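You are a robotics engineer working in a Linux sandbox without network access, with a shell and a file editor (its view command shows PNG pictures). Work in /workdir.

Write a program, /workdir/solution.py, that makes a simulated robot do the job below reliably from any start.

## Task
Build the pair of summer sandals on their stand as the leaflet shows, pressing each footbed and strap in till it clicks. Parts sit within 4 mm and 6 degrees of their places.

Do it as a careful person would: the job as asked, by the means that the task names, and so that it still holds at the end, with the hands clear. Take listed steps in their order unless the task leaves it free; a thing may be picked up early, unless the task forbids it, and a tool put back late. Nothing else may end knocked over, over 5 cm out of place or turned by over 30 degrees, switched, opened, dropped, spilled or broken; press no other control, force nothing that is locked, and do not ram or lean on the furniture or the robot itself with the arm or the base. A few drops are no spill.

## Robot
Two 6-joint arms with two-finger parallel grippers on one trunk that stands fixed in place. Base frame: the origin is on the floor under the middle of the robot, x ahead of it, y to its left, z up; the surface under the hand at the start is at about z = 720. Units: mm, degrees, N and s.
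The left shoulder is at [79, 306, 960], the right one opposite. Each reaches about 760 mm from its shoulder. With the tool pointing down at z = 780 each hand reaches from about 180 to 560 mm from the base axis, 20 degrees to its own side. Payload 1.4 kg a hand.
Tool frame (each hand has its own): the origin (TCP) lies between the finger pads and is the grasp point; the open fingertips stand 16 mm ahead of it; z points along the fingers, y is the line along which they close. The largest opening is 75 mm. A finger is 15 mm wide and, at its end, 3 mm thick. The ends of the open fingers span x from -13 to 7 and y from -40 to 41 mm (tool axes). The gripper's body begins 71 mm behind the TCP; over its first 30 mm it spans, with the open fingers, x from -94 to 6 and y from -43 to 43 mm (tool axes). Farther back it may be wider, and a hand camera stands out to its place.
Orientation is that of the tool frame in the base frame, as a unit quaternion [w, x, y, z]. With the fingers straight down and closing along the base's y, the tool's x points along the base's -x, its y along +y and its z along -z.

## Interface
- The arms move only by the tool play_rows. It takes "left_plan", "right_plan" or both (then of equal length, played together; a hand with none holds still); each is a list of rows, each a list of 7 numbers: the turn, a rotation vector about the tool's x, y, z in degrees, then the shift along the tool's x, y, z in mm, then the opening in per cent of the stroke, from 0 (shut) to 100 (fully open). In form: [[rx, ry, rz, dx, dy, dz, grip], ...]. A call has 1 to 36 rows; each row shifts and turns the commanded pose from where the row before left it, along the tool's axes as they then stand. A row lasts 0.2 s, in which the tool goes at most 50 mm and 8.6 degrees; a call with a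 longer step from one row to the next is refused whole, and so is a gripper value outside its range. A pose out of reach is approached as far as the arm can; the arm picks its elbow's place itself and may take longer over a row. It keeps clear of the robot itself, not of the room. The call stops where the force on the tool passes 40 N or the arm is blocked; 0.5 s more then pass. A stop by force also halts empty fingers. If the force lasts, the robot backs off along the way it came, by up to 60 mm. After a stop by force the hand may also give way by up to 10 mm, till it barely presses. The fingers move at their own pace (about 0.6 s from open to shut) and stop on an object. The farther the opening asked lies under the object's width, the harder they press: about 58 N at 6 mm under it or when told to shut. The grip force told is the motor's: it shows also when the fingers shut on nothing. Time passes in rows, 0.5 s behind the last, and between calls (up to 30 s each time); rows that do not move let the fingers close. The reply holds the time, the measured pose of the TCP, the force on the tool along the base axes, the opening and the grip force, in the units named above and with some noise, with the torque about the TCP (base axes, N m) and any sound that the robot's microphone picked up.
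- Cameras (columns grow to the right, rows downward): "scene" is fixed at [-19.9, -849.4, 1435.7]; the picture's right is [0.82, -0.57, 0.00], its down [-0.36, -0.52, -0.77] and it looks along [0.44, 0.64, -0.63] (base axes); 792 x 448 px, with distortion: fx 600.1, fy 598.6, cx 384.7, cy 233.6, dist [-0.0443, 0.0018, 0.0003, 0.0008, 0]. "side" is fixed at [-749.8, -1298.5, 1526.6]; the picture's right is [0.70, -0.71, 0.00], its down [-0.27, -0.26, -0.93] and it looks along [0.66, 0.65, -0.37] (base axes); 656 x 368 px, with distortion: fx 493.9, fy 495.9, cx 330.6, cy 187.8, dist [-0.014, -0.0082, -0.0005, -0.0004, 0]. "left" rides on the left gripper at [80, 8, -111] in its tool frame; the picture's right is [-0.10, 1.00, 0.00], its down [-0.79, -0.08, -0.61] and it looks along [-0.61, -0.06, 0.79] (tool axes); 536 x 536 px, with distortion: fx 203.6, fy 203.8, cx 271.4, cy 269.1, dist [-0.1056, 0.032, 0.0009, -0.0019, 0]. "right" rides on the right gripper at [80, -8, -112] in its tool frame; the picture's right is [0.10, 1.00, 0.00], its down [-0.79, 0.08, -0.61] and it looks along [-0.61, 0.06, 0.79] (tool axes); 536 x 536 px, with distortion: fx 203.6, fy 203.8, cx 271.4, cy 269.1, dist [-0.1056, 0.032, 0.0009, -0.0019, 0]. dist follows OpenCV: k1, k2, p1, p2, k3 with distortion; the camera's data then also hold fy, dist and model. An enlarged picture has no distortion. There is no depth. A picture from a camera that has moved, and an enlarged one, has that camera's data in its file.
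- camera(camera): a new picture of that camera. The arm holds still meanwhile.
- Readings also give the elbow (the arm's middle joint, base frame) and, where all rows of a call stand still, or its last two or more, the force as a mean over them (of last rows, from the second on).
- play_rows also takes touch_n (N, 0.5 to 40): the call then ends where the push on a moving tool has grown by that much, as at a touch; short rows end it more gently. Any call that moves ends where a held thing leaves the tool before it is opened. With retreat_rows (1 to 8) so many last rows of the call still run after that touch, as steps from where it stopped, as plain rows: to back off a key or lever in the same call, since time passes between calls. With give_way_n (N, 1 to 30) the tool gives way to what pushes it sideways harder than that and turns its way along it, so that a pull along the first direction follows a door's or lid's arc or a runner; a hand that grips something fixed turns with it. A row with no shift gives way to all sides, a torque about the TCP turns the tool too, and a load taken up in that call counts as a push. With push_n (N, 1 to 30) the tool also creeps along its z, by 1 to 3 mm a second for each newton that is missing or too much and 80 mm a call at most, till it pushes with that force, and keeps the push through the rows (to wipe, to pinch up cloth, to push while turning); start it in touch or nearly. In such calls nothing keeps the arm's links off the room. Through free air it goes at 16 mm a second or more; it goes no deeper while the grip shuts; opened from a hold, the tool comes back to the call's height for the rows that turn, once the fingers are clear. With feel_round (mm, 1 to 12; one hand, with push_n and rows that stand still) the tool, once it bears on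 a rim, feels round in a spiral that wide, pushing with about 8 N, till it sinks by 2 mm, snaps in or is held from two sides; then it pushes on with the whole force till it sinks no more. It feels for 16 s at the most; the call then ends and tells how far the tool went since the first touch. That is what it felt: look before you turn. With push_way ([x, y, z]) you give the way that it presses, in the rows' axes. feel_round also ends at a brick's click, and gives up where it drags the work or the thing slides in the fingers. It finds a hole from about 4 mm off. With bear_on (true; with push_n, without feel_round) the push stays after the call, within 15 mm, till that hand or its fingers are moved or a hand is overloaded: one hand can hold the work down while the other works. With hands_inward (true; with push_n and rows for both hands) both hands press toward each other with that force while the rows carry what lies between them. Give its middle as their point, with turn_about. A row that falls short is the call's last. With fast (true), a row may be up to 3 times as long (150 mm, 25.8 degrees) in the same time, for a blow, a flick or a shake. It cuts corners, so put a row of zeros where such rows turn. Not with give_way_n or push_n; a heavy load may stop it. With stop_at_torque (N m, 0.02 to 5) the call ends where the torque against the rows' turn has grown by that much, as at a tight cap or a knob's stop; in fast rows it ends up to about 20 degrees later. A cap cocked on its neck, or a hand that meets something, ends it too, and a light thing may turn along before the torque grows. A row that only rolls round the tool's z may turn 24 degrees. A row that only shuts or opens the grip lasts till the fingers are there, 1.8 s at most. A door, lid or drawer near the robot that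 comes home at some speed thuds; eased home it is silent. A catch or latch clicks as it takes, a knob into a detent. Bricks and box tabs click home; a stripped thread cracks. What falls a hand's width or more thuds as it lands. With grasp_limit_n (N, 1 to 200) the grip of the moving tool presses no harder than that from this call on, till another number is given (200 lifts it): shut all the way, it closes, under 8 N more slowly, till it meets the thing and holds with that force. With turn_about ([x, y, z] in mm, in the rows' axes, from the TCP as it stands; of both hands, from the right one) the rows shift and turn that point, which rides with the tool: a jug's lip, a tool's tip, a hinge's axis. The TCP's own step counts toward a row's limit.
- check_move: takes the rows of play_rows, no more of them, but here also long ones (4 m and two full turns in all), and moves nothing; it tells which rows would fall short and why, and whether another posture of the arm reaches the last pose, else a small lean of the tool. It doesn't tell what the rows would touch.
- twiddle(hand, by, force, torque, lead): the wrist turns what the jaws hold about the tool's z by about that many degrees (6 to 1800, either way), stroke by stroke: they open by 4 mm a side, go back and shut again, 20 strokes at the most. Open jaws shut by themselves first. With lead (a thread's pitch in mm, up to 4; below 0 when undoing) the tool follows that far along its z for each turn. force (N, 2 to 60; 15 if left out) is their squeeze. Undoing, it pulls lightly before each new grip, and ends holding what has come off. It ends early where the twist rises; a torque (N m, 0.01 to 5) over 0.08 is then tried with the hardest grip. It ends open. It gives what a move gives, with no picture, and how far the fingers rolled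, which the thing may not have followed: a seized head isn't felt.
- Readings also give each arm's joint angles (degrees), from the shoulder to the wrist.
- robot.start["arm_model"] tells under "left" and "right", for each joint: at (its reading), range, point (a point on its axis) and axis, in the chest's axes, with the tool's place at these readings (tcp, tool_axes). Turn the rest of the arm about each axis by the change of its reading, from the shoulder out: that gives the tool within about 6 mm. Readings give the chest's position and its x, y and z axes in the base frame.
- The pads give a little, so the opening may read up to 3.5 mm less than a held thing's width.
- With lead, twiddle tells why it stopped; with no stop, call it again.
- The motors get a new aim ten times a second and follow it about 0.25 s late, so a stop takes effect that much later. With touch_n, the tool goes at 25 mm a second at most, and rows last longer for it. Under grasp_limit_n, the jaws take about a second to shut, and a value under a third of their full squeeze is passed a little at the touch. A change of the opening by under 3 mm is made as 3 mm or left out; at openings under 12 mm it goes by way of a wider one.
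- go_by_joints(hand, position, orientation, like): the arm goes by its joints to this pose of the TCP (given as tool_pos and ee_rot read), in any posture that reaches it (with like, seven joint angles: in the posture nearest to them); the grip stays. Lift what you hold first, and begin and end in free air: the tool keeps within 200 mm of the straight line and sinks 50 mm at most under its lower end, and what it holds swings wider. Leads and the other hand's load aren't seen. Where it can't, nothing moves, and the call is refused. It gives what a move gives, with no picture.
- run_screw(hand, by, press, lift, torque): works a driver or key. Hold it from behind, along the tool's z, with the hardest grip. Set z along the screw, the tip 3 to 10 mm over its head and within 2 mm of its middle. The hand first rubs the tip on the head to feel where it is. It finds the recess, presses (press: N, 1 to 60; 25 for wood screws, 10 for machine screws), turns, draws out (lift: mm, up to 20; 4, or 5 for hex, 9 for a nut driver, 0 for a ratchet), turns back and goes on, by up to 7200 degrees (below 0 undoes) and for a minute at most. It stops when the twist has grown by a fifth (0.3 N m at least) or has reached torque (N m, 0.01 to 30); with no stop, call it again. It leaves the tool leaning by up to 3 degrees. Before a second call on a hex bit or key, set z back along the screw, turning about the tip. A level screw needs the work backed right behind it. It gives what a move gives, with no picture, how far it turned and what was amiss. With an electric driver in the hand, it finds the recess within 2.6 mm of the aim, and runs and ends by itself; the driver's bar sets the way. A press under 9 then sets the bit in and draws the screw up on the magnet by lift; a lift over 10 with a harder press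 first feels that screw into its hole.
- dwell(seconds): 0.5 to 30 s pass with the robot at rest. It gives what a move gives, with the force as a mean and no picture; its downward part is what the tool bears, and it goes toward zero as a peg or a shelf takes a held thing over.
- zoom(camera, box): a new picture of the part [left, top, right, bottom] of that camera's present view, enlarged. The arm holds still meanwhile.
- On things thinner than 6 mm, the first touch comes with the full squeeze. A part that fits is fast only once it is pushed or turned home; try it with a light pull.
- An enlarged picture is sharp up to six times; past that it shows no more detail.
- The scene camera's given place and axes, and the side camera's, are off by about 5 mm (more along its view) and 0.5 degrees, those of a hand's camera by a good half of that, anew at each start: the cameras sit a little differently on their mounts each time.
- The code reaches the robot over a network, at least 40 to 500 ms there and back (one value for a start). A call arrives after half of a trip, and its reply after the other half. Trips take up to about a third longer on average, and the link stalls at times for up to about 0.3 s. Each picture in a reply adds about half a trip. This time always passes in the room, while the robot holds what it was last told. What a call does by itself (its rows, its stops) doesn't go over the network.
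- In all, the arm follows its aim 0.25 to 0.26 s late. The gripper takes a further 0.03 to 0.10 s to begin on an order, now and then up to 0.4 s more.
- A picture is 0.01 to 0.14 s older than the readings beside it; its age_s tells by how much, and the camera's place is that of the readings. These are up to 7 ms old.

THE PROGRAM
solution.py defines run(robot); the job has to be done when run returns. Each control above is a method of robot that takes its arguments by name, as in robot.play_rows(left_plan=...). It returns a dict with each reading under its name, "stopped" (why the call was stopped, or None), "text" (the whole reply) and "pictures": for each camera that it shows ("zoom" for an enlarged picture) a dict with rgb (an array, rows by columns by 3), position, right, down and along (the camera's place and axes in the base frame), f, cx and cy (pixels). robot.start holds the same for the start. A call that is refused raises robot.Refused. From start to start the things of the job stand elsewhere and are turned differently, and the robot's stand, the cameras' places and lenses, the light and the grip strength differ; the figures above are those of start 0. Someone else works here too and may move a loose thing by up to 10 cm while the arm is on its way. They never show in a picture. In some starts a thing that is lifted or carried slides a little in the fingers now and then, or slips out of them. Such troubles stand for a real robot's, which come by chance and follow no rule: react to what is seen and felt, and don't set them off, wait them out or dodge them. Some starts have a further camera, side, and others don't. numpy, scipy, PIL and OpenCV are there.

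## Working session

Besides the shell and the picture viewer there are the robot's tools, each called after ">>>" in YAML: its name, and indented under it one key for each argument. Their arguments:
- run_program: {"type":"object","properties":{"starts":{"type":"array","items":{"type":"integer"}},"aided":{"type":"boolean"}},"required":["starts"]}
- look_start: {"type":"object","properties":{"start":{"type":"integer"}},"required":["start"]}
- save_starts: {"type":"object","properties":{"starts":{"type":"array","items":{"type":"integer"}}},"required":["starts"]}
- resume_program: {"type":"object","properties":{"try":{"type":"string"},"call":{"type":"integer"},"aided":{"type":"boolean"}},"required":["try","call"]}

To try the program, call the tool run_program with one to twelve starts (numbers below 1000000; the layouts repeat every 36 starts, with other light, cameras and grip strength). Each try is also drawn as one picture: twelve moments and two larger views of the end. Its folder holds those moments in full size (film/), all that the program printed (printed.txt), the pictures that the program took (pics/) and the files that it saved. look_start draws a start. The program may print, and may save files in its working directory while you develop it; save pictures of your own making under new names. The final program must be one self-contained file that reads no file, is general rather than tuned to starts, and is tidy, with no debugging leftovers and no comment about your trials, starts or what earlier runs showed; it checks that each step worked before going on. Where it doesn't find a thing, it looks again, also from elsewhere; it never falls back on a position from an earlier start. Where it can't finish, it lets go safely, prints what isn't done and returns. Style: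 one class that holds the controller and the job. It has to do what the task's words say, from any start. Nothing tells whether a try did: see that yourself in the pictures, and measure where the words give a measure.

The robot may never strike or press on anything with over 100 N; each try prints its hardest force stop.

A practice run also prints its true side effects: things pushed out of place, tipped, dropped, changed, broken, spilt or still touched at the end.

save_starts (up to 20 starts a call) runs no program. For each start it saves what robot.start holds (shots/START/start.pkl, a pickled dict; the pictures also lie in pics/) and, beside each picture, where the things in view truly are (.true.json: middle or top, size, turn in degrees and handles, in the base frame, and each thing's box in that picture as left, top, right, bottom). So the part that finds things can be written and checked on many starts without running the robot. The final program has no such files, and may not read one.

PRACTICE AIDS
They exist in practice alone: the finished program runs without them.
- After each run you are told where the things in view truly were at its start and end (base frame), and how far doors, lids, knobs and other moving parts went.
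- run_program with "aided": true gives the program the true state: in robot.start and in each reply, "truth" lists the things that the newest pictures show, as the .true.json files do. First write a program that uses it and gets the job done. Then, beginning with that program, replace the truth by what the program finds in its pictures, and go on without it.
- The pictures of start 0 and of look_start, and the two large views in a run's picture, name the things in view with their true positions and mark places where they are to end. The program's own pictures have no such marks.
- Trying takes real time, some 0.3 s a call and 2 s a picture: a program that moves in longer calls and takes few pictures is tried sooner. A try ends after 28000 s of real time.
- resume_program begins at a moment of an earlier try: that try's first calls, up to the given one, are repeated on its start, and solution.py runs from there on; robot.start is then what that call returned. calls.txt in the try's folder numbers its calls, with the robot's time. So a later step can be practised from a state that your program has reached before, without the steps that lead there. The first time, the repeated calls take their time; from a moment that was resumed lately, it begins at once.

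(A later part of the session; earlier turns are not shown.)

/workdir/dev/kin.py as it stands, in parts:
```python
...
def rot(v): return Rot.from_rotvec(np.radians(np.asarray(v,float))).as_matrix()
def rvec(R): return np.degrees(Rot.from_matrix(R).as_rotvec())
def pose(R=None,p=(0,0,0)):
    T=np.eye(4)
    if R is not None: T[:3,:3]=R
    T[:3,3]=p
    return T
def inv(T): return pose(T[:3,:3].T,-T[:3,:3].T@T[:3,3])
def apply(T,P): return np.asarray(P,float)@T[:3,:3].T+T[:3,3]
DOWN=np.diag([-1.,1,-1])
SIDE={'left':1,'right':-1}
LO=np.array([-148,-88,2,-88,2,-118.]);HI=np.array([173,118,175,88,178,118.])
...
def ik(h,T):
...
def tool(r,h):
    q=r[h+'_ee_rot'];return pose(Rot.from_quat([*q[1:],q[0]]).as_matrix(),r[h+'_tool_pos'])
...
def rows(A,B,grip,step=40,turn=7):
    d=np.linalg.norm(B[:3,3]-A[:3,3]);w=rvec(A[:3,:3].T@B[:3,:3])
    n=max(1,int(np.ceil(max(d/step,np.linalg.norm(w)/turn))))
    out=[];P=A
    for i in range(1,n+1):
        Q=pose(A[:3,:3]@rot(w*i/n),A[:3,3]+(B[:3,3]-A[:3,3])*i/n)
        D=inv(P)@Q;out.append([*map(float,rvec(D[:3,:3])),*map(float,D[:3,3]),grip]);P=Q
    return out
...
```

```bash
cd /workdir
cat > dev/cap.py <<'E'
from kin import *
def proj(p,P):
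    Rm=np.array([p['right'],p['down'],p['along']],float);c=(np.asarray(P,float)-p['position'])@Rm.T
    x=c[...,0]/c[...,2];y=c[...,1]/c[...,2]
    if 'dist' in p:
        k1,k2,p1,p2,_=p['dist'];r=x*x+y*y;g=1+k1*r+k2*r*r
        x,y=x*g+2*p1*x*y+p2*(r+2*x*x),y*g+p1*(r+2*y*y)+2*p2*x*y
    return np.stack([p['f']*x+p['cx'],p.get('fy',p['f'])*y+p['cy']],-1)
class Cap:
    def __init__(s,robot):
        s.robot=robot;s.r=robot.start;s.C={h:tool(s.r,h) for h in SIDE};s.g={h:100 for h in SIDE}
        s.cam={k:v for k,v in robot.start.get('pictures',{}).items()}
        s.mount={}
        for h in SIDE:
            if h in s.cam:
                p=s.cam[h];s.mount[h]=inv(s.C[h])@pose(np.array([p['right'],p['down'],p['along']]).T,p['position'])
    def go(s,h,T,g=None,**kw):
        q,m=ik(h,T)
        if m<0 or (q<LO).any() or (q>HI).any(): print('unreach',h,T[:3,3],q,m);return False
        if g is not None: s.g[h]=g
        R=rows(s.C[h],T,s.g[h])
        for i in range(0,len(R),36): s.r=s.robot.play_rows(**{h+'_plan':R[i:i+36]},**kw)
        s.C[h]=T
        if s.r['stopped']: print('stopped',s.r['stopped'])
        return True
    def view(s,cam):
        p=dict(s.cam[cam])
        if cam in SIDE:
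            M=tool(s.r,cam)@s.mount[cam];p.update(position=M[:3,3],right=M[:3,0],down=M[:3,1],along=M[:3,2])
        return p
    def zoom(s,cam,c,half):
        half=np.ones(3)*half
        P=np.array(c)+np.array([[i,j,k] for i in(-1,1) for j in(-1,1) for k in(-1,1)])*half
        u=proj(s.view(cam),P);H,W=s.cam[cam]['rgb'].shape[:2]
        b=[max(0,u[:,0].min()),max(0,u[:,1].min()),min(W,u[:,0].max()),min(H,u[:,1].max())]
        try: return s.robot.zoom(camera=cam,box=[int(v) for v in b])['pictures']['zoom']
        except s.robot.Refused as e: print('refused',e)
E
cat > solution.py <<'E'
import sys,os,time
sys.path.insert(0,'/workdir/dev')
from cap import *
def run(robot):
    c=Cap(robot);h='right'
    T={}
    for t in robot.start['truth']:
        T.setdefault(t['name'],[]).append(t)
    def at(campos,R):
        M=pose(R);M[:3,3]=np.array(campos)-R@c.mount[h][:3,3];return M
    def shots(objs):
        robot.camera(camera=h)
        for o,half in objs: c.zoom(h,o,half)
    plat=([470,-309,741],[130,75,10]);bed=([469,-436,735],[130,60,10]);st=([443,-98,741],[150,150,5])
    blue=([300,-351,773],[25,55,50]);white=([298,-478,763],[25,65,40]);red=([507,-540,740],[65,40,20])
    toe=([520,-309,745],[65,70,10]);heel=([410,-309,745],[65,55,10])
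    back=rot([0,20,0])@DOWN
    if c.go(h,at([400,-100,1010],rot([0,0,20])@back)): shots([st,([370,-160,741],[60,60,5]),([370,-35,741],[60,60,5]),([510,-160,741],[60,60,5]),([510,-35,741],[60,60,5])])
    if c.go(h,at([440,-309,980],back)): shots([plat,toe,heel,bed,st])
    if c.go(h,at([440,-309,900],back)): shots([toe,heel,([505,-358,745],[40,15,10]),([505,-265,745],[40,15,10])])
    if c.go(h,at([440,-436,980],back)): shots([bed,plat,red,white,blue])
    if c.go(h,at([420,-500,910],rot([0,0,-20])@DOWN)): shots([red,bed])
    if c.go(h,at([380,-420,960],rot([0,30,0])@DOWN)): shots([white,blue])
    if c.go(h,at([200,-420,960],DOWN)): shots([white,blue,plat,bed])
    if c.go(h,at([470,-480,920],rot([0,0,90])@DOWN)): shots([plat,toe,heel,bed,st])
    c.go(h,pose(DOWN,[420,-300,950]))
    if c.go(h,at([470,-130,920],rot([0,0,-80])@DOWN)): shots([plat,toe,heel,bed,blue,white])
    c.go(h,pose(DOWN,[400,-350,900]))
    for R in (DOWN,rot([0,0,-56])@DOWN,rot([0,0,34])@DOWN):
        for g in (100,0):
            c.go(h,pose(R,[400,-350,900]),g);c.go(h,pose(R,[400,-350,900]),g);c.zoom('scene',[400,-350,980],[70,70,100])
    c.zoom(h,[400,-350,900],25);robot.camera(camera=h)
    c.go(h,pose(R,[400,-350,900]),100);c.go(h,pose(R,[400,-350,900]),100);c.zoom(h,[400,-350,900],40)
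E
```

```text
(no output)
```

>>> run_program:
  starts: [0]
  aided: true

```text
start 0: the program ran to its end; ended at 35 s after 46 calls; force stops 0; side effects: none; picture: runs/006_start0/film.png
truly, at the start (base frame, mm): sandal stand middle [443.0, -98.0, 740.0], turned -91.0 degrees; left cork platform middle [476.0, 112.0, 741.0], turned -91.0 degrees; right cork platform middle [470.0, -309.0, 741.0], turned -91.0 degrees; left footbed middle [469.0, -436.0, 735.0], turned -91.0 degrees; red toe strap middle [507.0, -540.0, 740.0], turned -1.0 degrees; white middle strap middle [369.0, 314.0, 739.0], turned -6.0 degrees; blue instep strap middle [300.0, -351.0, 773.0], turned -91.0 degrees; right footbed middle [478.0, 238.0, 735.0], turned -91.0 degrees; red toe strap middle [489.0, 319.0, 755.0], turned -1.0 degrees; white middle strap middle [298.0, -478.0, 763.0], turned -91.0 degrees; blue instep strap middle [307.0, 158.0, 773.0], turned -91.0 degrees; floral shorts middle [409.0, 469.0, 754.0], its own corners (two of the hem, then the upper outer ends) [[399.0, 423.0, 721.0], [528.0, 432.0, 721.0], [528.0, 536.0, 725.0], [379.0, 562.0, 722.0]], the middle of its top edge [485.0, 489.0, 721.0], 18% lying open; teal felt board middle [438.0, -98.0, 728.0], turned -91.0 degrees
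truly, at the end (base frame, mm): sandal stand middle [443.0, -98.0, 740.0], turned -91.0 degrees; left cork platform middle [476.0, 112.0, 741.0], turned -91.0 degrees; right cork platform middle [470.0, -309.0, 741.0], turned -91.0 degrees; left footbed middle [469.0, -436.0, 735.0], turned -91.0 degrees; red toe strap middle [507.0, -540.0, 740.0], turned -1.0 degrees; white middle strap middle [369.0, 314.0, 739.0], turned -6.0 degrees; blue instep strap middle [300.0, -351.0, 773.0], turned -91.0 degrees; right footbed middle [478.0, 238.0, 735.0], turned -91.0 degrees; red toe strap middle [489.0, 319.0, 755.0], turned -1.0 degrees; white middle strap middle [298.0, -478.0, 763.0], turned -91.0 degrees; blue instep strap middle [307.0, 158.0, 773.0], turned -91.0 degrees; floral shorts middle [409.0, 469.0, 754.0], its own corners (two of the hem, then the upper outer ends) [[399.0, 423.0, 721.0], [528.0, 432.0, 721.0], [528.0, 536.0, 725.0], [379.0, 562.0, 722.0]], the middle of its top edge [485.0, 489.0, 721.0], 18% lying open; teal felt board middle [438.0, -98.0, 728.0], turned -91.0 degrees; leaflet middle [737.0, -87.0, 853.0], turned -90.0 degrees
unreach right [432.53 -80.56 878.55] [ 28.56  76.39  13.76 109.65  87.08   8.05] -33.5023261379672
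unreach right [ 477.21 -301.86  848.55] [ -0.21  79.2   13.76 107.04  90.07  -0.19] -13.896540875340406
unreach right [ 477.21 -301.86  768.55] [-0.21 87.88 13.76 98.36 90.07 -0.19] -4.8698262918453565
unreach right [ 477.21 -428.86  848.55] [-14.04  79.48  13.76 106.21  94.76 -13.22] -28.86893573365296
unreach right [ 497.55 -520.63  799.2 ] [-26.2   81.2   13.76  85.04  90.    -6.2 ] -3.6233777186148473
unreach right [ 393.82 -412.86  824.08] [-13.93  65.34  52.07  91.86  96.91 -12.12] 28.561847327297755
```

```bash
cd /workdir; cat > dev/mont.py <<'E'
import sys,glob
from PIL import Image,ImageDraw
def mont(fs,out,cols=4,w=None):
    ims=[Image.open(f).convert('RGB') if isinstance(f,str) else Image.fromarray(f) for f in fs]
    if w: ims=[i.resize((w,int(i.size[1]*w/i.size[0])),Image.LANCZOS) for i in ims]
    W=max(i.size[0] for i in ims);H=max(i.size[1] for i in ims)
    M=Image.new('RGB',(W*min(cols,len(ims)),H*((len(ims)+cols-1)//cols)))
    for j,(i,f) in enumerate(zip(ims,fs)):
        if isinstance(f,str): ImageDraw.Draw(i).text((3,3),f.split('/')[-1][:-4],fill=(255,255,0))
        M.paste(i,((j%cols)*W,(j//cols)*H))
    M.save(out)
if __name__=='__main__':
    run=glob.glob('/workdir/runs/%s_*'%sys.argv[1])[0]
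    ids=[]
    for a in sys.argv[4:]:
        if '-' in a: x,y=a.split('-');ids+=range(int(x),int(y)+1)
        else: ids.append(int(a))
    fs=[f for i in ids for f in glob.glob(run+'/pics/%03d_*.png'%i)]
    mont(fs,'/tmp/a.png',int(sys.argv[2]),int(sys.argv[3]) or None)
E
ls runs; ls runs/006*/pics/*.png | wc -l; python3 dev/mont.py 006 10 190 1-70
```

```text
002_start1
004_start0
005_start0
006_start0
31
```

View /tmp/a.png

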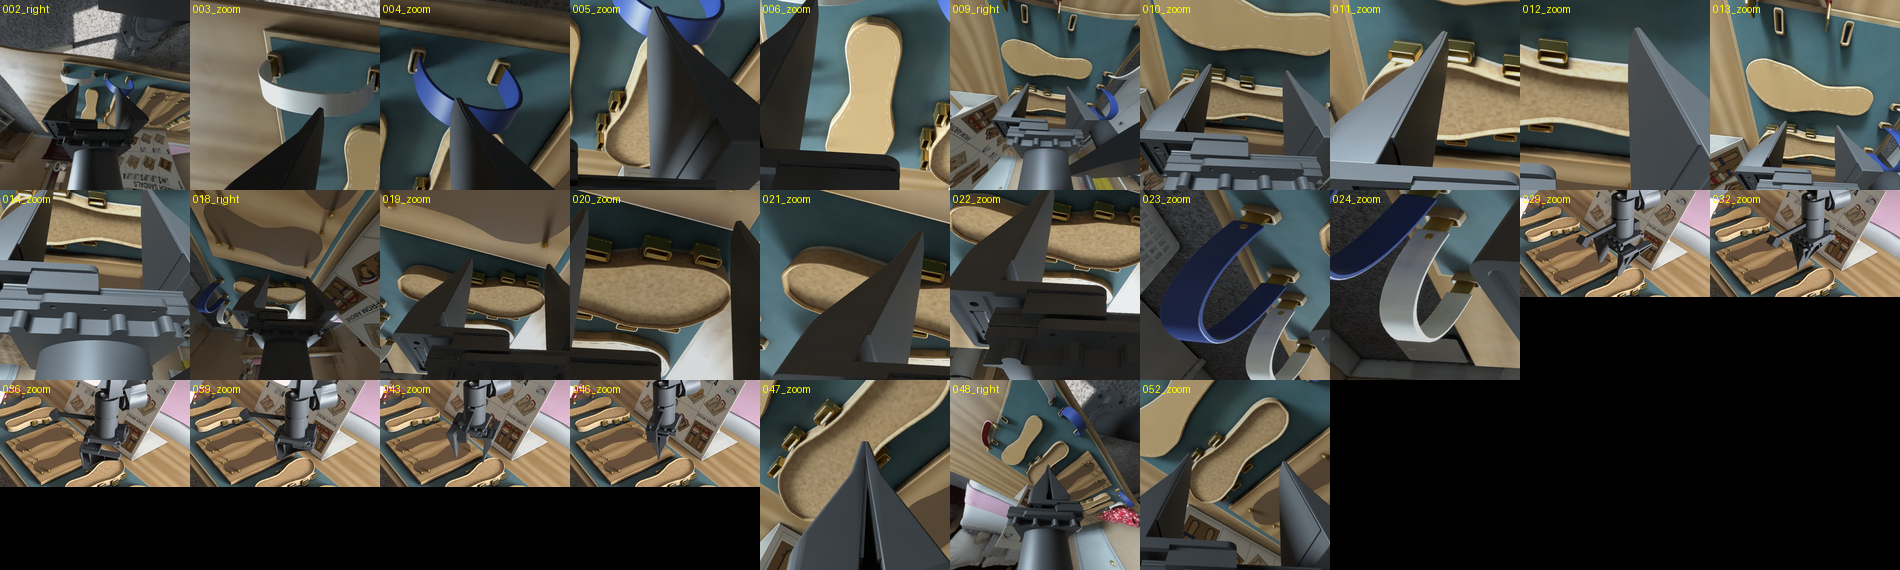

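```bash
cd /workdir; python3 -c "
from PIL import Image
import sys; sys.path.insert(0,'dev')
from mont import mont
import numpy as np
fs=[np.array(Image.open('runs/006_start0/pics/%03d_zoom.png'%i).crop((150,0,620,447))) for i in (29,32,36,43,46)]
fs.append(np.array(Image.open('runs/006_start0/pics/047_zoom.png').resize((447,447))))
mont(fs,'/tmp/a.png',3)
"
```

```text
(no output)
```

View /tmp/a.png

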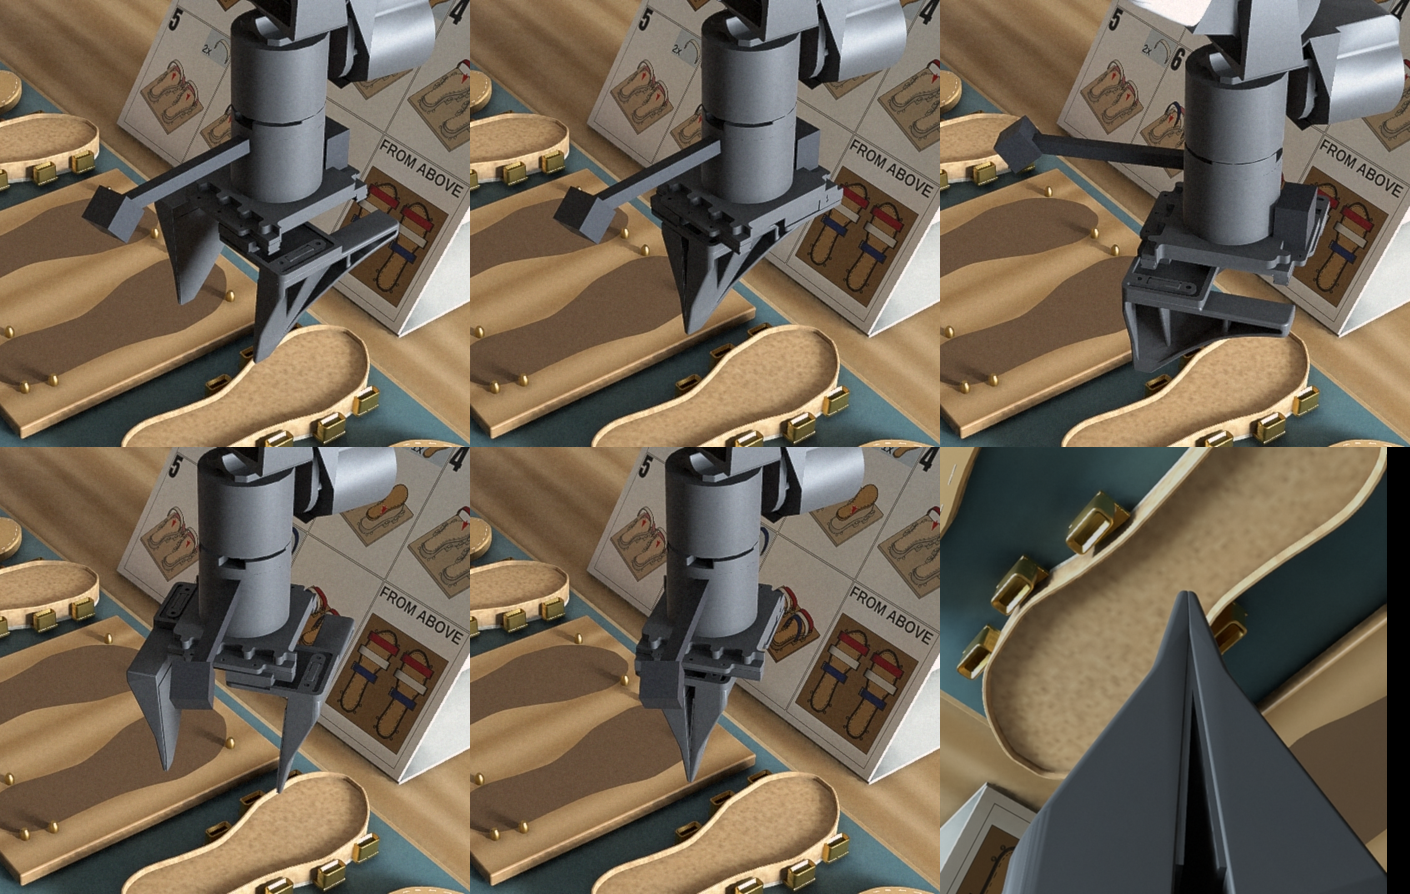

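```bash
cd /workdir; cat >> dev/cap.py <<'E'
    def viewpose(s,h,campos,target,ang=0,zmin=800):
        """tool pose with the camera at campos and target seen `ang` degrees forward of tool z"""
        campos=np.array(campos,float);d=np.array(target)-campos;d/=np.linalg.norm(d)
        best=None;q0=ik(h,s.C[h])[0]
        for side in (0,-15,15,-30,30):
          for a in (ang,ang+8,ang-6):
            u=np.array([-np.sin(np.radians(a)),np.sin(np.radians(side)),1.]);u[2]=np.sqrt(1-u[0]**2-u[1]**2)
            for spin in range(-180,180,10):
                ax=np.cross(DOWN@u,d);n=np.linalg.norm(ax)
                R=rot(d*spin)@rot(ax/max(n,1e-9)*np.degrees(np.arctan2(n,DOWN@u@d)))@DOWN
                T=pose(R,campos-R@s.mount[h][:3,3]);q,m=ik(h,T)
                if m<8 or (q<LO+4).any() or (q>HI-4).any() or T[2,3]<zmin or T[0,3]>600 or abs(q[4]-90)>50 or R[2,2]>-0.4: continue
                cost=abs(side)*3+abs(a-ang)*3+abs(q[5])*.3+abs(q[4]-90)
                if best is None or cost<best[0]: best=(cost,T)
        if best is None: print('noview',campos,target)
        return best and best[1]
    def goj(s,h,T):
        q0=ik(h,s.C[h])[0];q1=ik(h,T)[0]
        n=int(np.abs(q1-q0).max()/4)+1
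        P=[fk(h,q0+(q1-q0)*i/n) for i in range(n+1)];P[0]=s.C[h]
        lift=max(0,835-min(p[2,3] for p in P[1:-1])) if n>2 else 0
        R=[]
        for a,b in zip(P,P[1:]): R+=rows(a,b,s.g[h])
        for i in range(0,len(R),36): s.r=s.robot.play_rows(**{h+'_plan':R[i:i+36]})
        s.C[h]=T
        if s.r['stopped']: print('stopped',s.r['stopped'])
E
cat > solution.py <<'E'
import sys,os,time
sys.path.insert(0,'/workdir/dev')
from cap import *
def run(robot):
    c=Cap(robot)
    def shot(h,campos,objs,ang=0):
        T=c.viewpose(h,campos,objs[0][0],ang)
        if T is None: return
        c.goj(h,T)
        for o,half in objs: c.zoom(h,o,half)
    h='right'
    plat=([390,-311,745],[125,60,10]);bed=([390,-437,738],[120,45,5]);st=([360,-100,741],[140,140,5])
    blue=([220,-355,773],[15,45,48]);red=([339,-599,730],[50,50,10]);white=([475,-586,730],[55,55,10])
    toe=([445,-311,745],[65,60,10]);heel=([335,-311,745],[60,45,10])
    shot(h,[330,-110,1030],[st,([290,-165,741],[50,50,5]),([290,-35,741],[50,50,5]),([430,-165,741],[55,55,5]),([430,-35,741],[55,55,5])],5)
    shot(h,[385,-311,1000],[plat,toe,heel,bed],3)
    shot(h,[400,-311,925],[toe,([420,-360,745],[35,12,10]),([420,-265,745],[35,12,10])],3)
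    shot(h,[385,-437,980],[bed,plat,toe],3)
    shot(h,[335,-585,940],[red,white],3)
    shot(h,[420,-560,940],[white,red],3)
    shot(h,[250,-311,900],[plat,toe,heel],12)
    shot(h,[400,-480,900],[plat,toe,heel],12)
    shot(h,[350,-355,930],[blue],0)
    h='left'
    redup=([400,318,755],[50,12,28]);plat=([390,110,745],[125,60,10]);bed=([386,241,738],[120,45,5]);toe=([445,110,745],[65,60,10]);heel=([335,110,745],[60,45,10]);white=([255,350,735],[55,40,12])
    shot(h,[385,110,1000],[plat,toe,heel,bed],3)
    shot(h,[385,241,980],[bed,redup,plat],3)
    shot(h,[400,170,880],[redup],12)
    shot(h,[255,345,940],[white,redup],3)
    shot(h,[290,220,930],[white,([220,155,773],[15,45,48])],3)
E
```

```text
(no output)
```

>>> run_program:
  starts: [34]

```text
start 34: the program ran to its end; ended at 58 s after 52 calls; force stops 0; side effects: none; picture: runs/007_start34/film.png
truly, at the start (base frame, mm): sandal stand middle [360.0, -100.0, 740.0], turned -90.0 degrees; left cork platform middle [390.0, 110.0, 741.0], turned -90.0 degrees; right cork platform middle [390.0, -311.0, 741.0], turned -90.0 degrees; left footbed middle [390.0, -437.0, 735.0], turned -90.0 degrees; red toe strap middle [339.0, -599.0, 730.0], turned -60.0 degrees; white middle strap middle [255.0, 350.0, 738.0], turned -180.0 degrees; blue instep strap middle [220.0, -355.0, 773.0], turned -90.0 degrees; right footbed middle [386.0, 241.0, 735.0], turned 89.0 degrees; red toe strap middle [400.0, 318.0, 755.0], turned 0.0 degrees; white middle strap middle [475.0, -586.0, 730.0], turned 15.0 degrees; blue instep strap middle [220.0, 155.0, 773.0], turned -90.0 degrees; floral shorts middle [309.0, 468.0, 753.0], its own corners (two of the hem, then the upper outer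 ends) [[299.0, 423.0, 721.0], [428.0, 432.0, 721.0], [428.0, 536.0, 726.0], [279.0, 562.0, 722.0]], the middle of its top edge [385.0, 489.0, 721.0], 18% lying open; teal felt board middle [355.0, -100.0, 728.0], turned -90.0 degrees
truly, at the end (base frame, mm): sandal stand middle [360.0, -100.0, 740.0], turned -90.0 degrees; left cork platform middle [390.0, 110.0, 741.0], turned -90.0 degrees; right cork platform middle [390.0, -311.0, 741.0], turned -90.0 degrees; left footbed middle [390.0, -437.0, 735.0], turned -90.0 degrees; red toe strap middle [339.0, -599.0, 730.0], turned -60.0 degrees; white middle strap middle [255.0, 350.0, 738.0], turned -180.0 degrees; blue instep strap middle [220.0, -355.0, 773.0], turned -90.0 degrees; right footbed middle [386.0, 241.0, 735.0], turned 89.0 degrees; red toe strap middle [400.0, 318.0, 755.0], turned 0.0 degrees; white middle strap middle [475.0, -586.0, 730.0], turned 15.0 degrees; blue instep strap middle [220.0, 155.0, 773.0], turned -90.0 degrees; floral shorts middle [309.0, 468.0, 753.0], its own corners (two of the hem, then the upper outer ends) [[299.0, 423.0, 721.0], [428.0, 432.0, 721.0], [428.0, 536.0, 726.0], [279.0, 562.0, 722.0]], the middle of its top edge [385.0, 489.0, 721.0], 18% lying open; teal felt board middle [355.0, -100.0, 728.0], turned -90.0 degrees; leaflet middle [657.0, 27.0, 853.0], turned -85.0 degrees
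```

```bash
cd /workdir; python3 dev/mont.py 007 8 240 1-70
```

```text
(no output)
```

View /tmp/a.png

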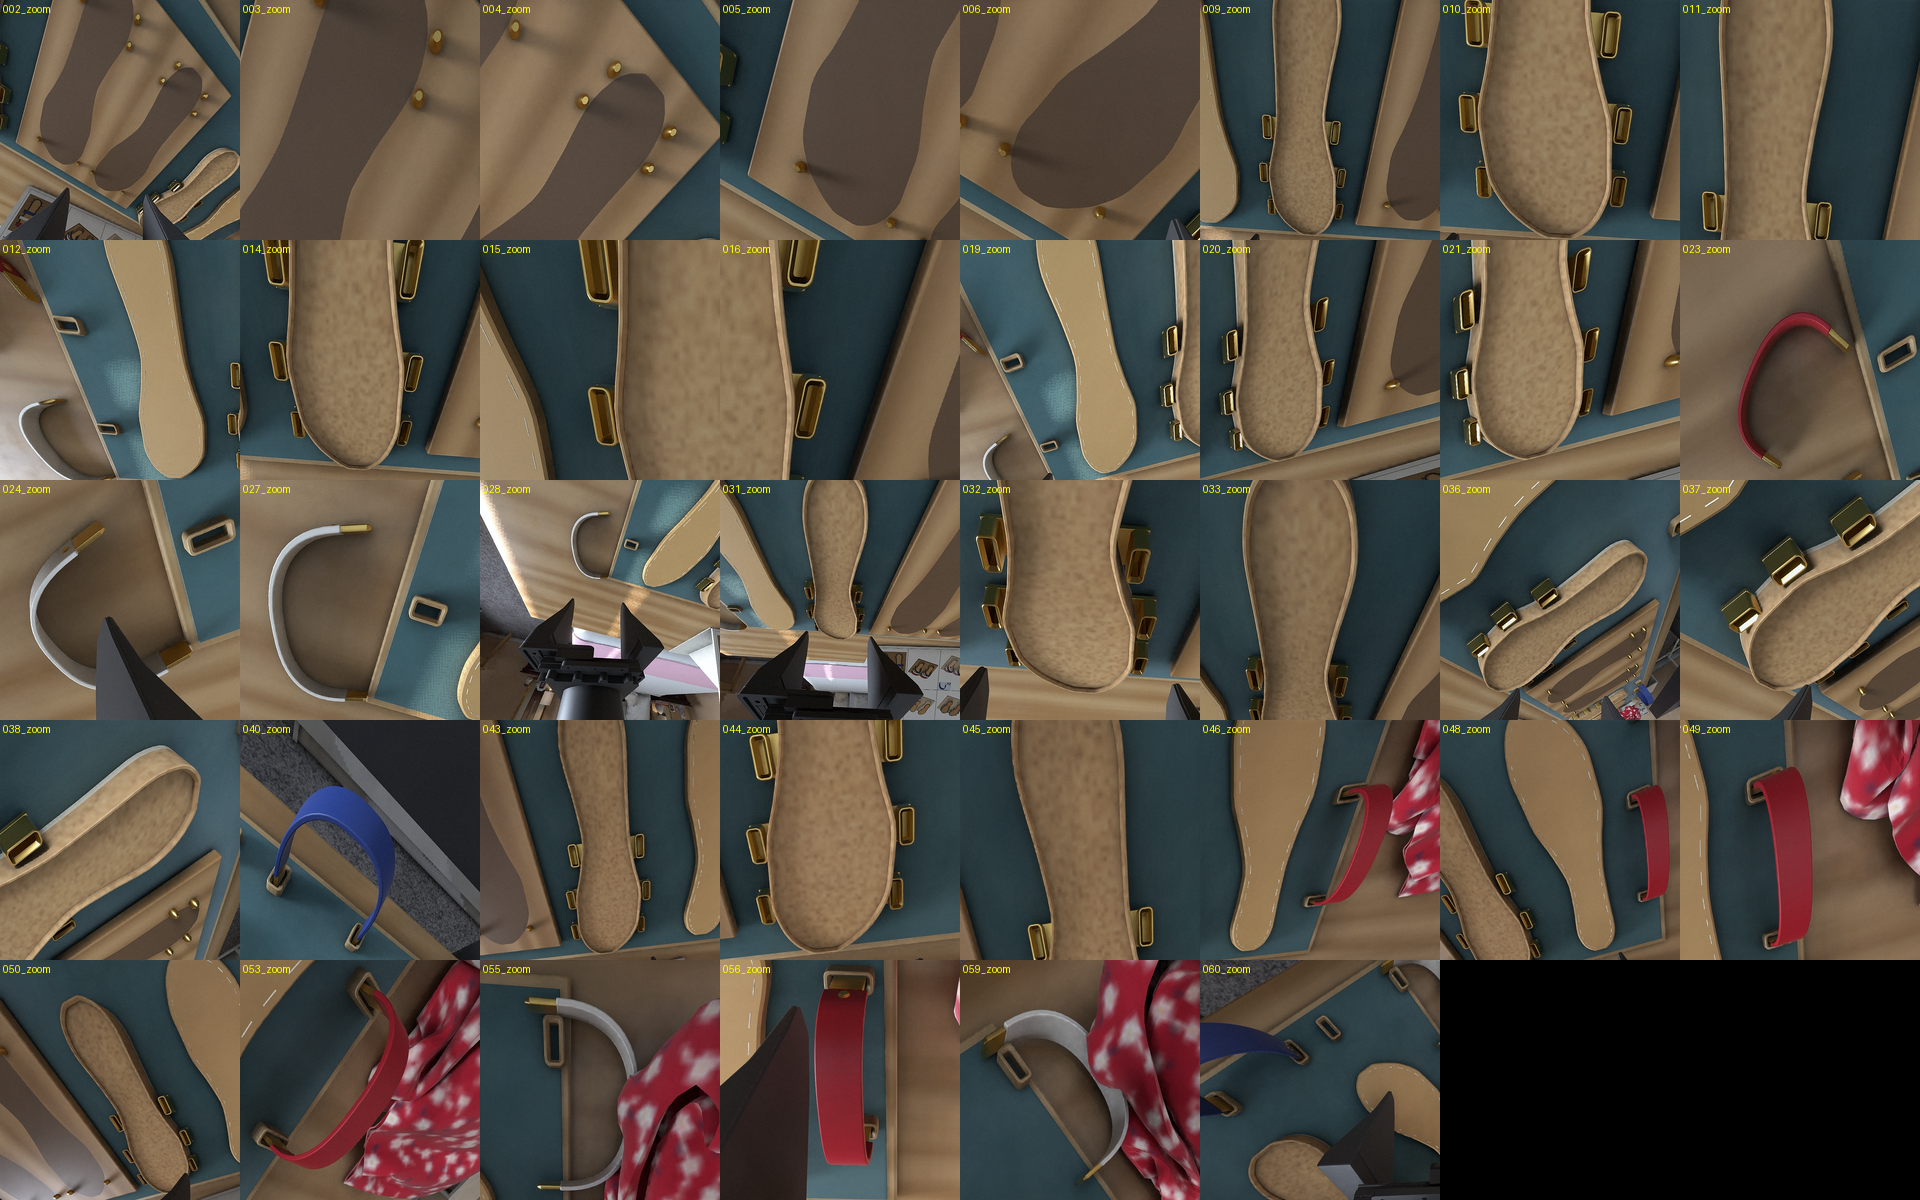

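```bash
cd /workdir; python3 dev/mont.py 007 3 0 15 37 27 24 4 38
```

```text
(no output)
```

View /tmp/a.png

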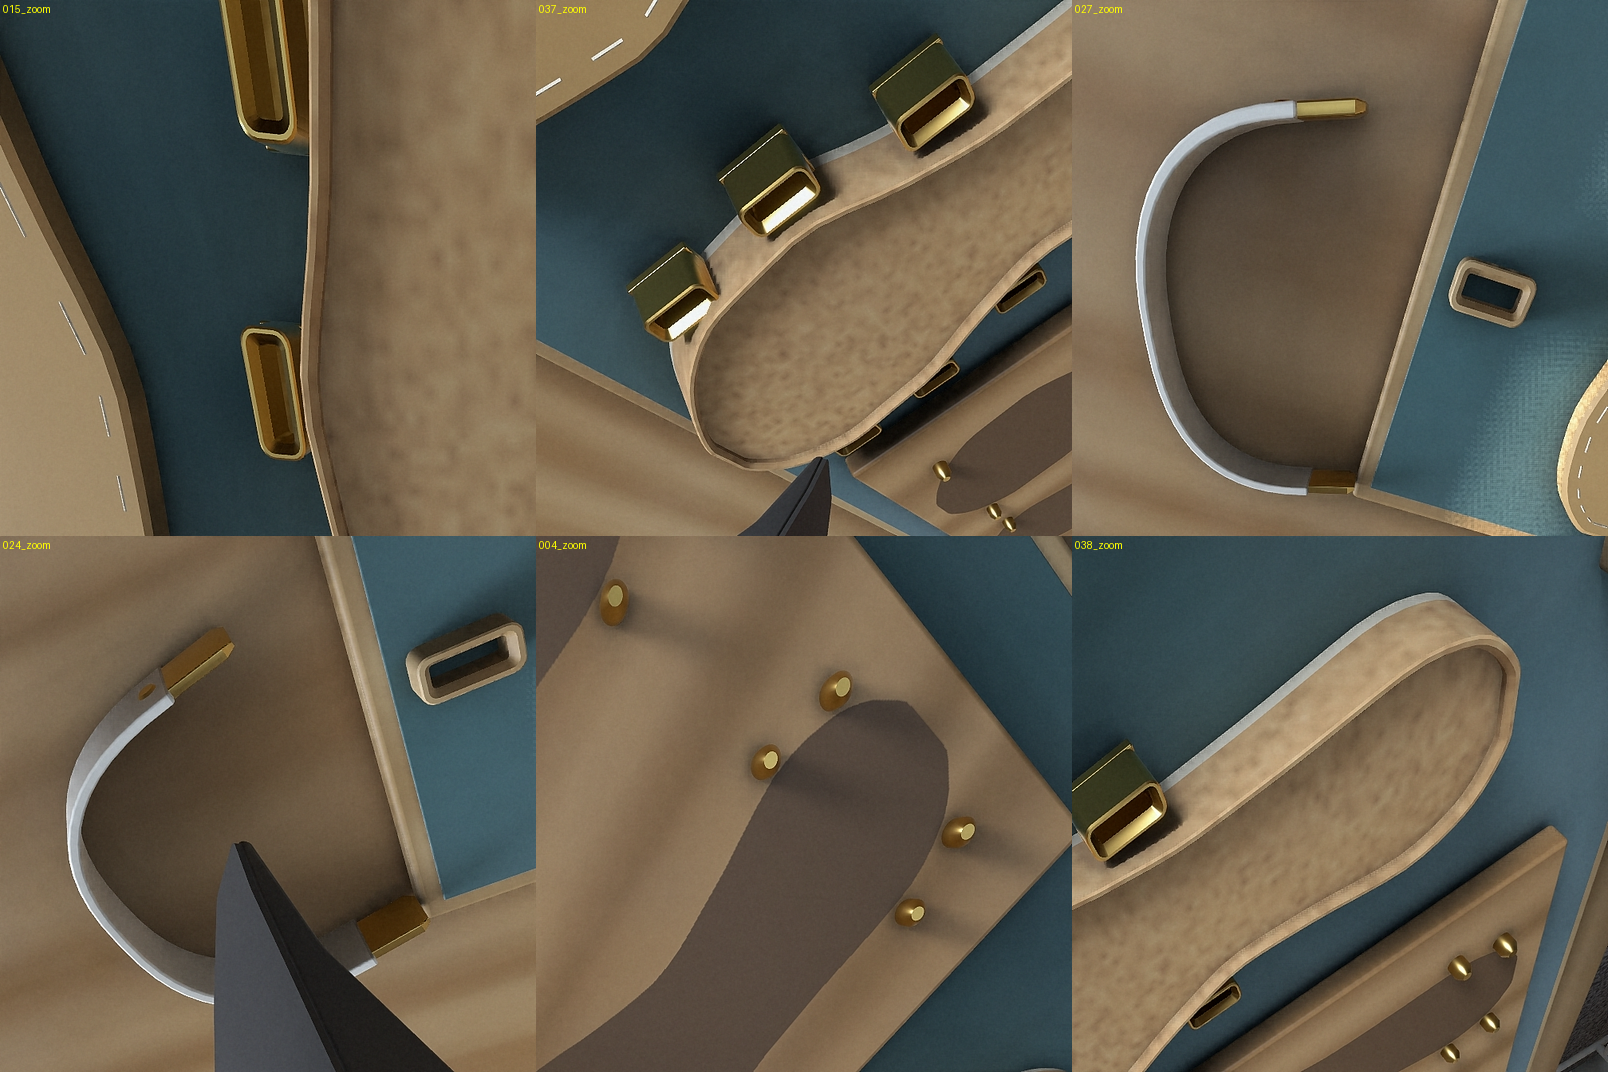

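```bash
cd /workdir; cat > dev/vis0.py <<'E'
import json,glob,cv2
from kin import *
from scipy.optimize import least_squares
from scipy import ndimage as ndi
def load(run,i):
    f=glob.glob('/workdir/runs/%03d_*/pics/%03d_*.json'%(run,i))[0]
    p=json.load(open(f));p['rgb']=cv2.imread(f[:-4]+'png')[...,::-1].copy();return p
def campose(p):
    u,_,v=np.linalg.svd(np.array([p['right'],p['down'],p['along']],float).T);return pose(u@v,p['position'])
def px(p,T,P):
    c=apply(T,P);x=c[...,0]/c[...,2];y=c[...,1]/c[...,2]
    if 'dist' in p:
        k1,k2,p1,p2,_=p['dist'];r=x*x+y*y;g=1+k1*r+k2*r*r
        x,y=x*g+2*p1*x*y+p2*(r+2*x*x),y*g+p1*(r+2*y*y)+2*p2*x*y
    return np.stack([p['f']*x+p['cx'],p.get('fy',p['f'])*y+p['cy']],-1)
def ortho(p,T,x0,x1,y0,y1,z,res):
    """T: object->camera. rows run -y (y1 on top), columns +x"""
    X,Y=np.meshgrid(np.arange(x0,x1,res),np.arange(y1,y0,-res))
    u=px(p,T,np.stack([X,Y,X*0+z],-1)).astype(np.float32)
    return cv2.remap(p['rgb'],u[...,0],u[...,1],cv2.INTER_CUBIC)
def grid(im,x0,y1,res,step=10):
    im=im.copy();H,W=im.shape[:2];o=im.copy()
    for x in np.arange(np.ceil(x0/step)*step,x0+W*res,step):
        c=int(round((x-x0)/res));cv2.line(o,(c,0),(c,H),(0,255,255),1)
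    for y in np.arange(np.floor(y1/step)*step,y1-H*res,-step):
        c=int(round((y1-y)/res));cv2.line(o,(0,c),(W,c),(0,255,255),1)
    im=cv2.addWeighted(im,.8,o,.2,0)
    for x in np.arange(np.ceil(x0/step)*step,x0+W*res,step): cv2.putText(im,'%d'%x,(int((x-x0)/res)-8,10),0,.33,(255,255,0))
    for y in np.arange(np.floor(y1/step)*step,y1-H*res,-step): cv2.putText(im,'%d'%y,(0,int((y1-y)/res)+3),0,.33,(255,255,0))
    return im
def save(im,f='/tmp/a.png'): cv2.imwrite(f,np.ascontiguousarray(im[...,::-1]))
def objpose(c,yaw): return pose(rot([0,0,yaw]),c)
def bump(T,v): return T@pose(rot(v[:3]),v[3:6])
E
cd dev; python3 -c "
from vis0 import *
p=load(7,2);print({k:v for k,v in p.items() if k!='rgb'})
T=inv(campose(p))@objpose([360,-100,729],-90)
im=cv2.resize(p['rgb'],None,fx=2,fy=2,interpolation=cv2.INTER_CUBIC)
u=px(p,T,[[-131,-131,12],[131,-131,12],[131,131,12],[-131,131,12]]);print(u)
cv2.polylines(im,[(u*2).astype(np.int32)],True,(255,0,0))
save(im)
"
```

```text
{'position': [331.4, -111.5, 1030.6], 'right': [-0.5818, 0.813, -0.02], 'down': [0.6239, 0.462, 0.6303], 'along': [0.5217, 0.3542, -0.776], 'f': 323.8, 'cx': 247.7, 'cy': 471.5, 'age_s': 0.107}
[[ 512.28  207.87]
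 [ 167.92 -285.66]
 [  23.18  303.11]
 [ 273.71  456.03]]
```

View /tmp/a.png

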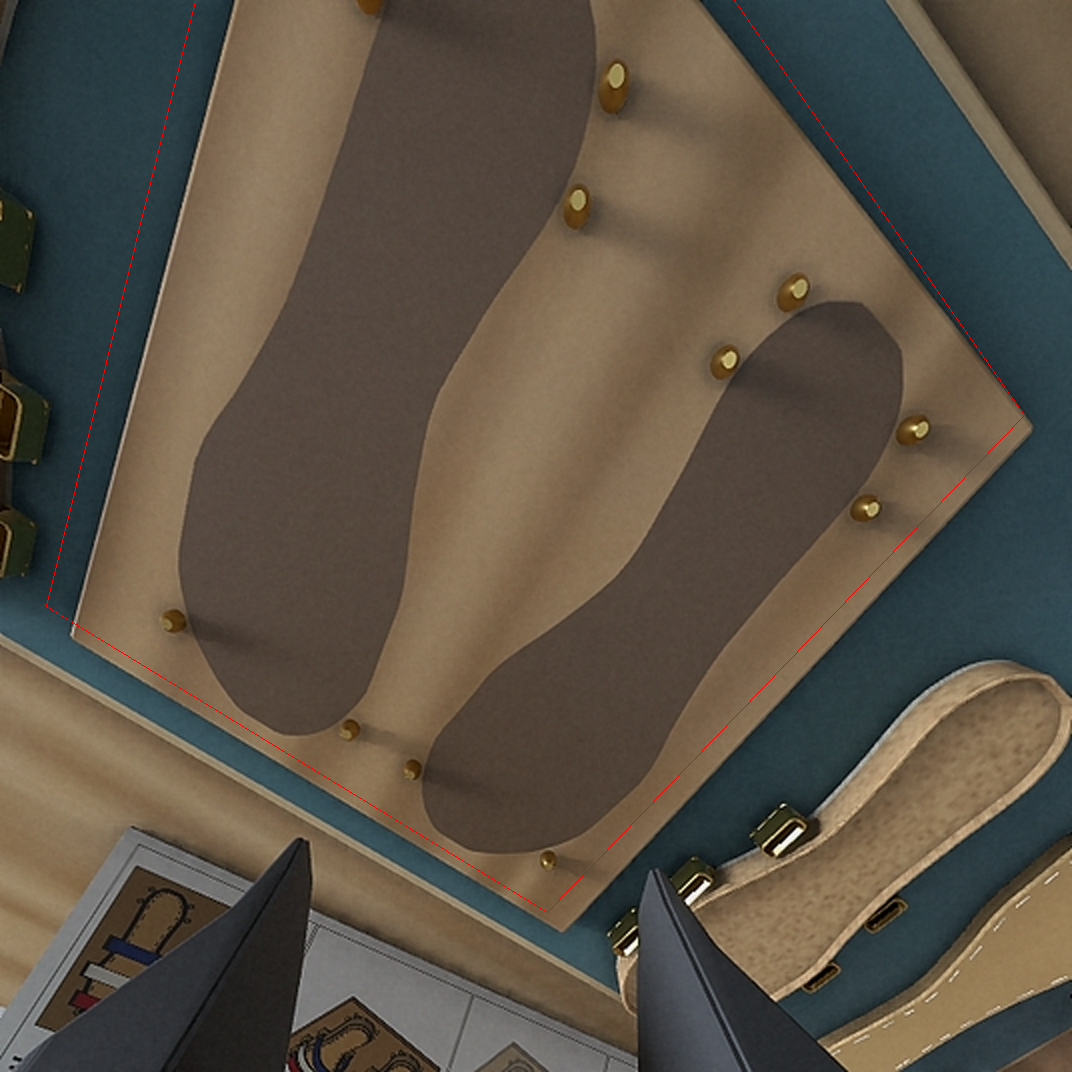

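```bash
cd /workdir/dev; cat >> vis0.py <<'E'
def logim(p,s=0.8):
    if 'L' not in p: p['L']=cv2.GaussianBlur(np.log(p['rgb'].astype(np.float32)+12),(0,0),s)
    return p['L']
def profile(p,u,n,R):
    d=np.arange(-R,R+.01,.5);t=np.stack([-n[:,1],n[:,0]],1);L=logim(p);acc=0
    for k in(-1.5,0,1.5):
        X=(u[:,None]+d[None,:,None]*n[:,None]+k*t[:,None]).astype(np.float32)
        acc=acc+cv2.remap(L,X[...,0],X[...,1],cv2.INTER_LINEAR,borderMode=cv2.BORDER_REPLICATE)/3
    return d,np.gradient(acc,.5,axis=1)
def polyline(V,step,closed=True,trim=0):
    V=np.asarray(V,float);A=V if closed else V[:-1];B=np.roll(V,-1,0) if closed else V[1:]
    P=[];D=[]
    for a,b in zip(A,B):
        l=np.linalg.norm(b-a);n=max(1,int(round(l/step))) if np.isscalar(step) and step>0 else int(-step)
        for i in range(n): P.append(a+(b-a)*(i+.5)/n);D.append((b-a)/l)
    return np.array(P),np.array(D)
def measure(p,T,P,D,R,sig,w=None):
    u=px(p,T,P);t=px(p,T,P+.1*D)-u;t/=np.linalg.norm(t,axis=1,keepdims=True)+1e-9;n=np.stack([t[:,1],-t[:,0]],1)
    H,W=p['rgb'].shape[:2];ok=(u[:,0]>3)&(u[:,1]>3)&(u[:,0]<W-4)&(u[:,1]<H-4)&(apply(T,P)[:,2]>10)
    d,g=profile(p,np.where(ok[:,None],u,5),n,R)
    e=np.linalg.norm(g,axis=2) if w is None else np.maximum(0,g@np.array(w,float))
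    k=np.argmax(e[:,1:-1]*np.exp(-.5*(d[1:-1]/sig)**2),1)+1;i=np.arange(len(k))
    for _ in range(4):
        k=np.clip(k+np.where(e[i,k+1]>e[i,k],1,np.where(e[i,k-1]>e[i,k],-1,0)),1,len(d)-2)
    a,b,c=e[i,k-1],e[i,k],e[i,k+1];off=d[k]+.5*np.clip(.5*(a-c)/np.minimum(a-2*b+c,-1e-9),-.5,.5)
    return u+off[:,None]*n,n,ok*np.clip((b-.01)/.05,0,1)
E
python3 -c "
from vis0 import *
p=load(7,2)
T=inv(campose(p))@objpose([360,-100,729],-90)
C=np.array([[-131,-131,12],[131,131,12],[-131,131,12.]]);U=np.array([[1031,430],[72,636],[565,932]])/2-.25
def f(v):
    Tv=bump(T,v);a=px(p,Tv,[[131,-20,12],[131,131,12]]);n=np.array([a[0,1]-a[1,1],a[1,0]-a[0,0]]);n/=np.linalg.norm(n)
    b=px(p,Tv,[[-131,-131,12],[0,-131,12]]);m=np.array([b[0,1]-b[1,1],b[1,0]-b[0,0]]);m/=np.linalg.norm(m)
    return np.r_[(px(p,Tv,C)-U).ravel(),(np.array([117,0])-a[0])@n,(np.array([349,0])-b[0])@m]
T=bump(T,least_squares(f,np.zeros(6)).x)
P,D=polyline([[-131,-131,11.5],[131,-131,11.5],[131,131,11.5],[-131,131,11.5]],4)
for it in range(3):
    m,n,w=measure(p,T,P,D,5,3,[-1,.3,.7]) if 0 else measure(p,T,P,D,5,3)
    r=least_squares(lambda v:((px(p,bump(T,v),P)-m)*n).sum(1)*w,np.zeros(6),loss='cauchy',f_scale=.5);T=bump(T,r.x);print(r.x,np.median(np.abs(r.fun[w>0])))
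Cw=objpose([360,-100,729],-90)@inv(T);E=Cw@inv(campose(p));print('cam err',Cw[:3,3]-p['position'],rvec(E[:3,:3]))
np.save('T72.npy',T)
im=ortho(p,T,-140,140,-140,140,12,.25)
for i,box in zip((3,4,5,6),((0,560,560,1120),(560,1120,560,1120),(0,560,0,560),(0,0,0,0))): pass
for i in (3,4,5,6):
    o=ortho(load(7,i),T,-140,140,-140,140,12,.25);k=cv2.erode((o.sum(2)>0).astype(np.uint8),np.ones((7,7)))>0;im[k]=o[k]
save(grid(im,-140,140,.25))
"
```

```text
[ 0.28  0.48  0.03  0.35 -0.01  1.57] 0.06414411795016405
[-0.01  0.01 -0.    0.01 -0.   -0.  ] 0.062266121740102785
[-0.  0.  0.  0.  0. -0.] 0.06326280872736872
cam err [ 5.03  3.91 -0.58] [-2.14  1.75 -1.3 ]
```

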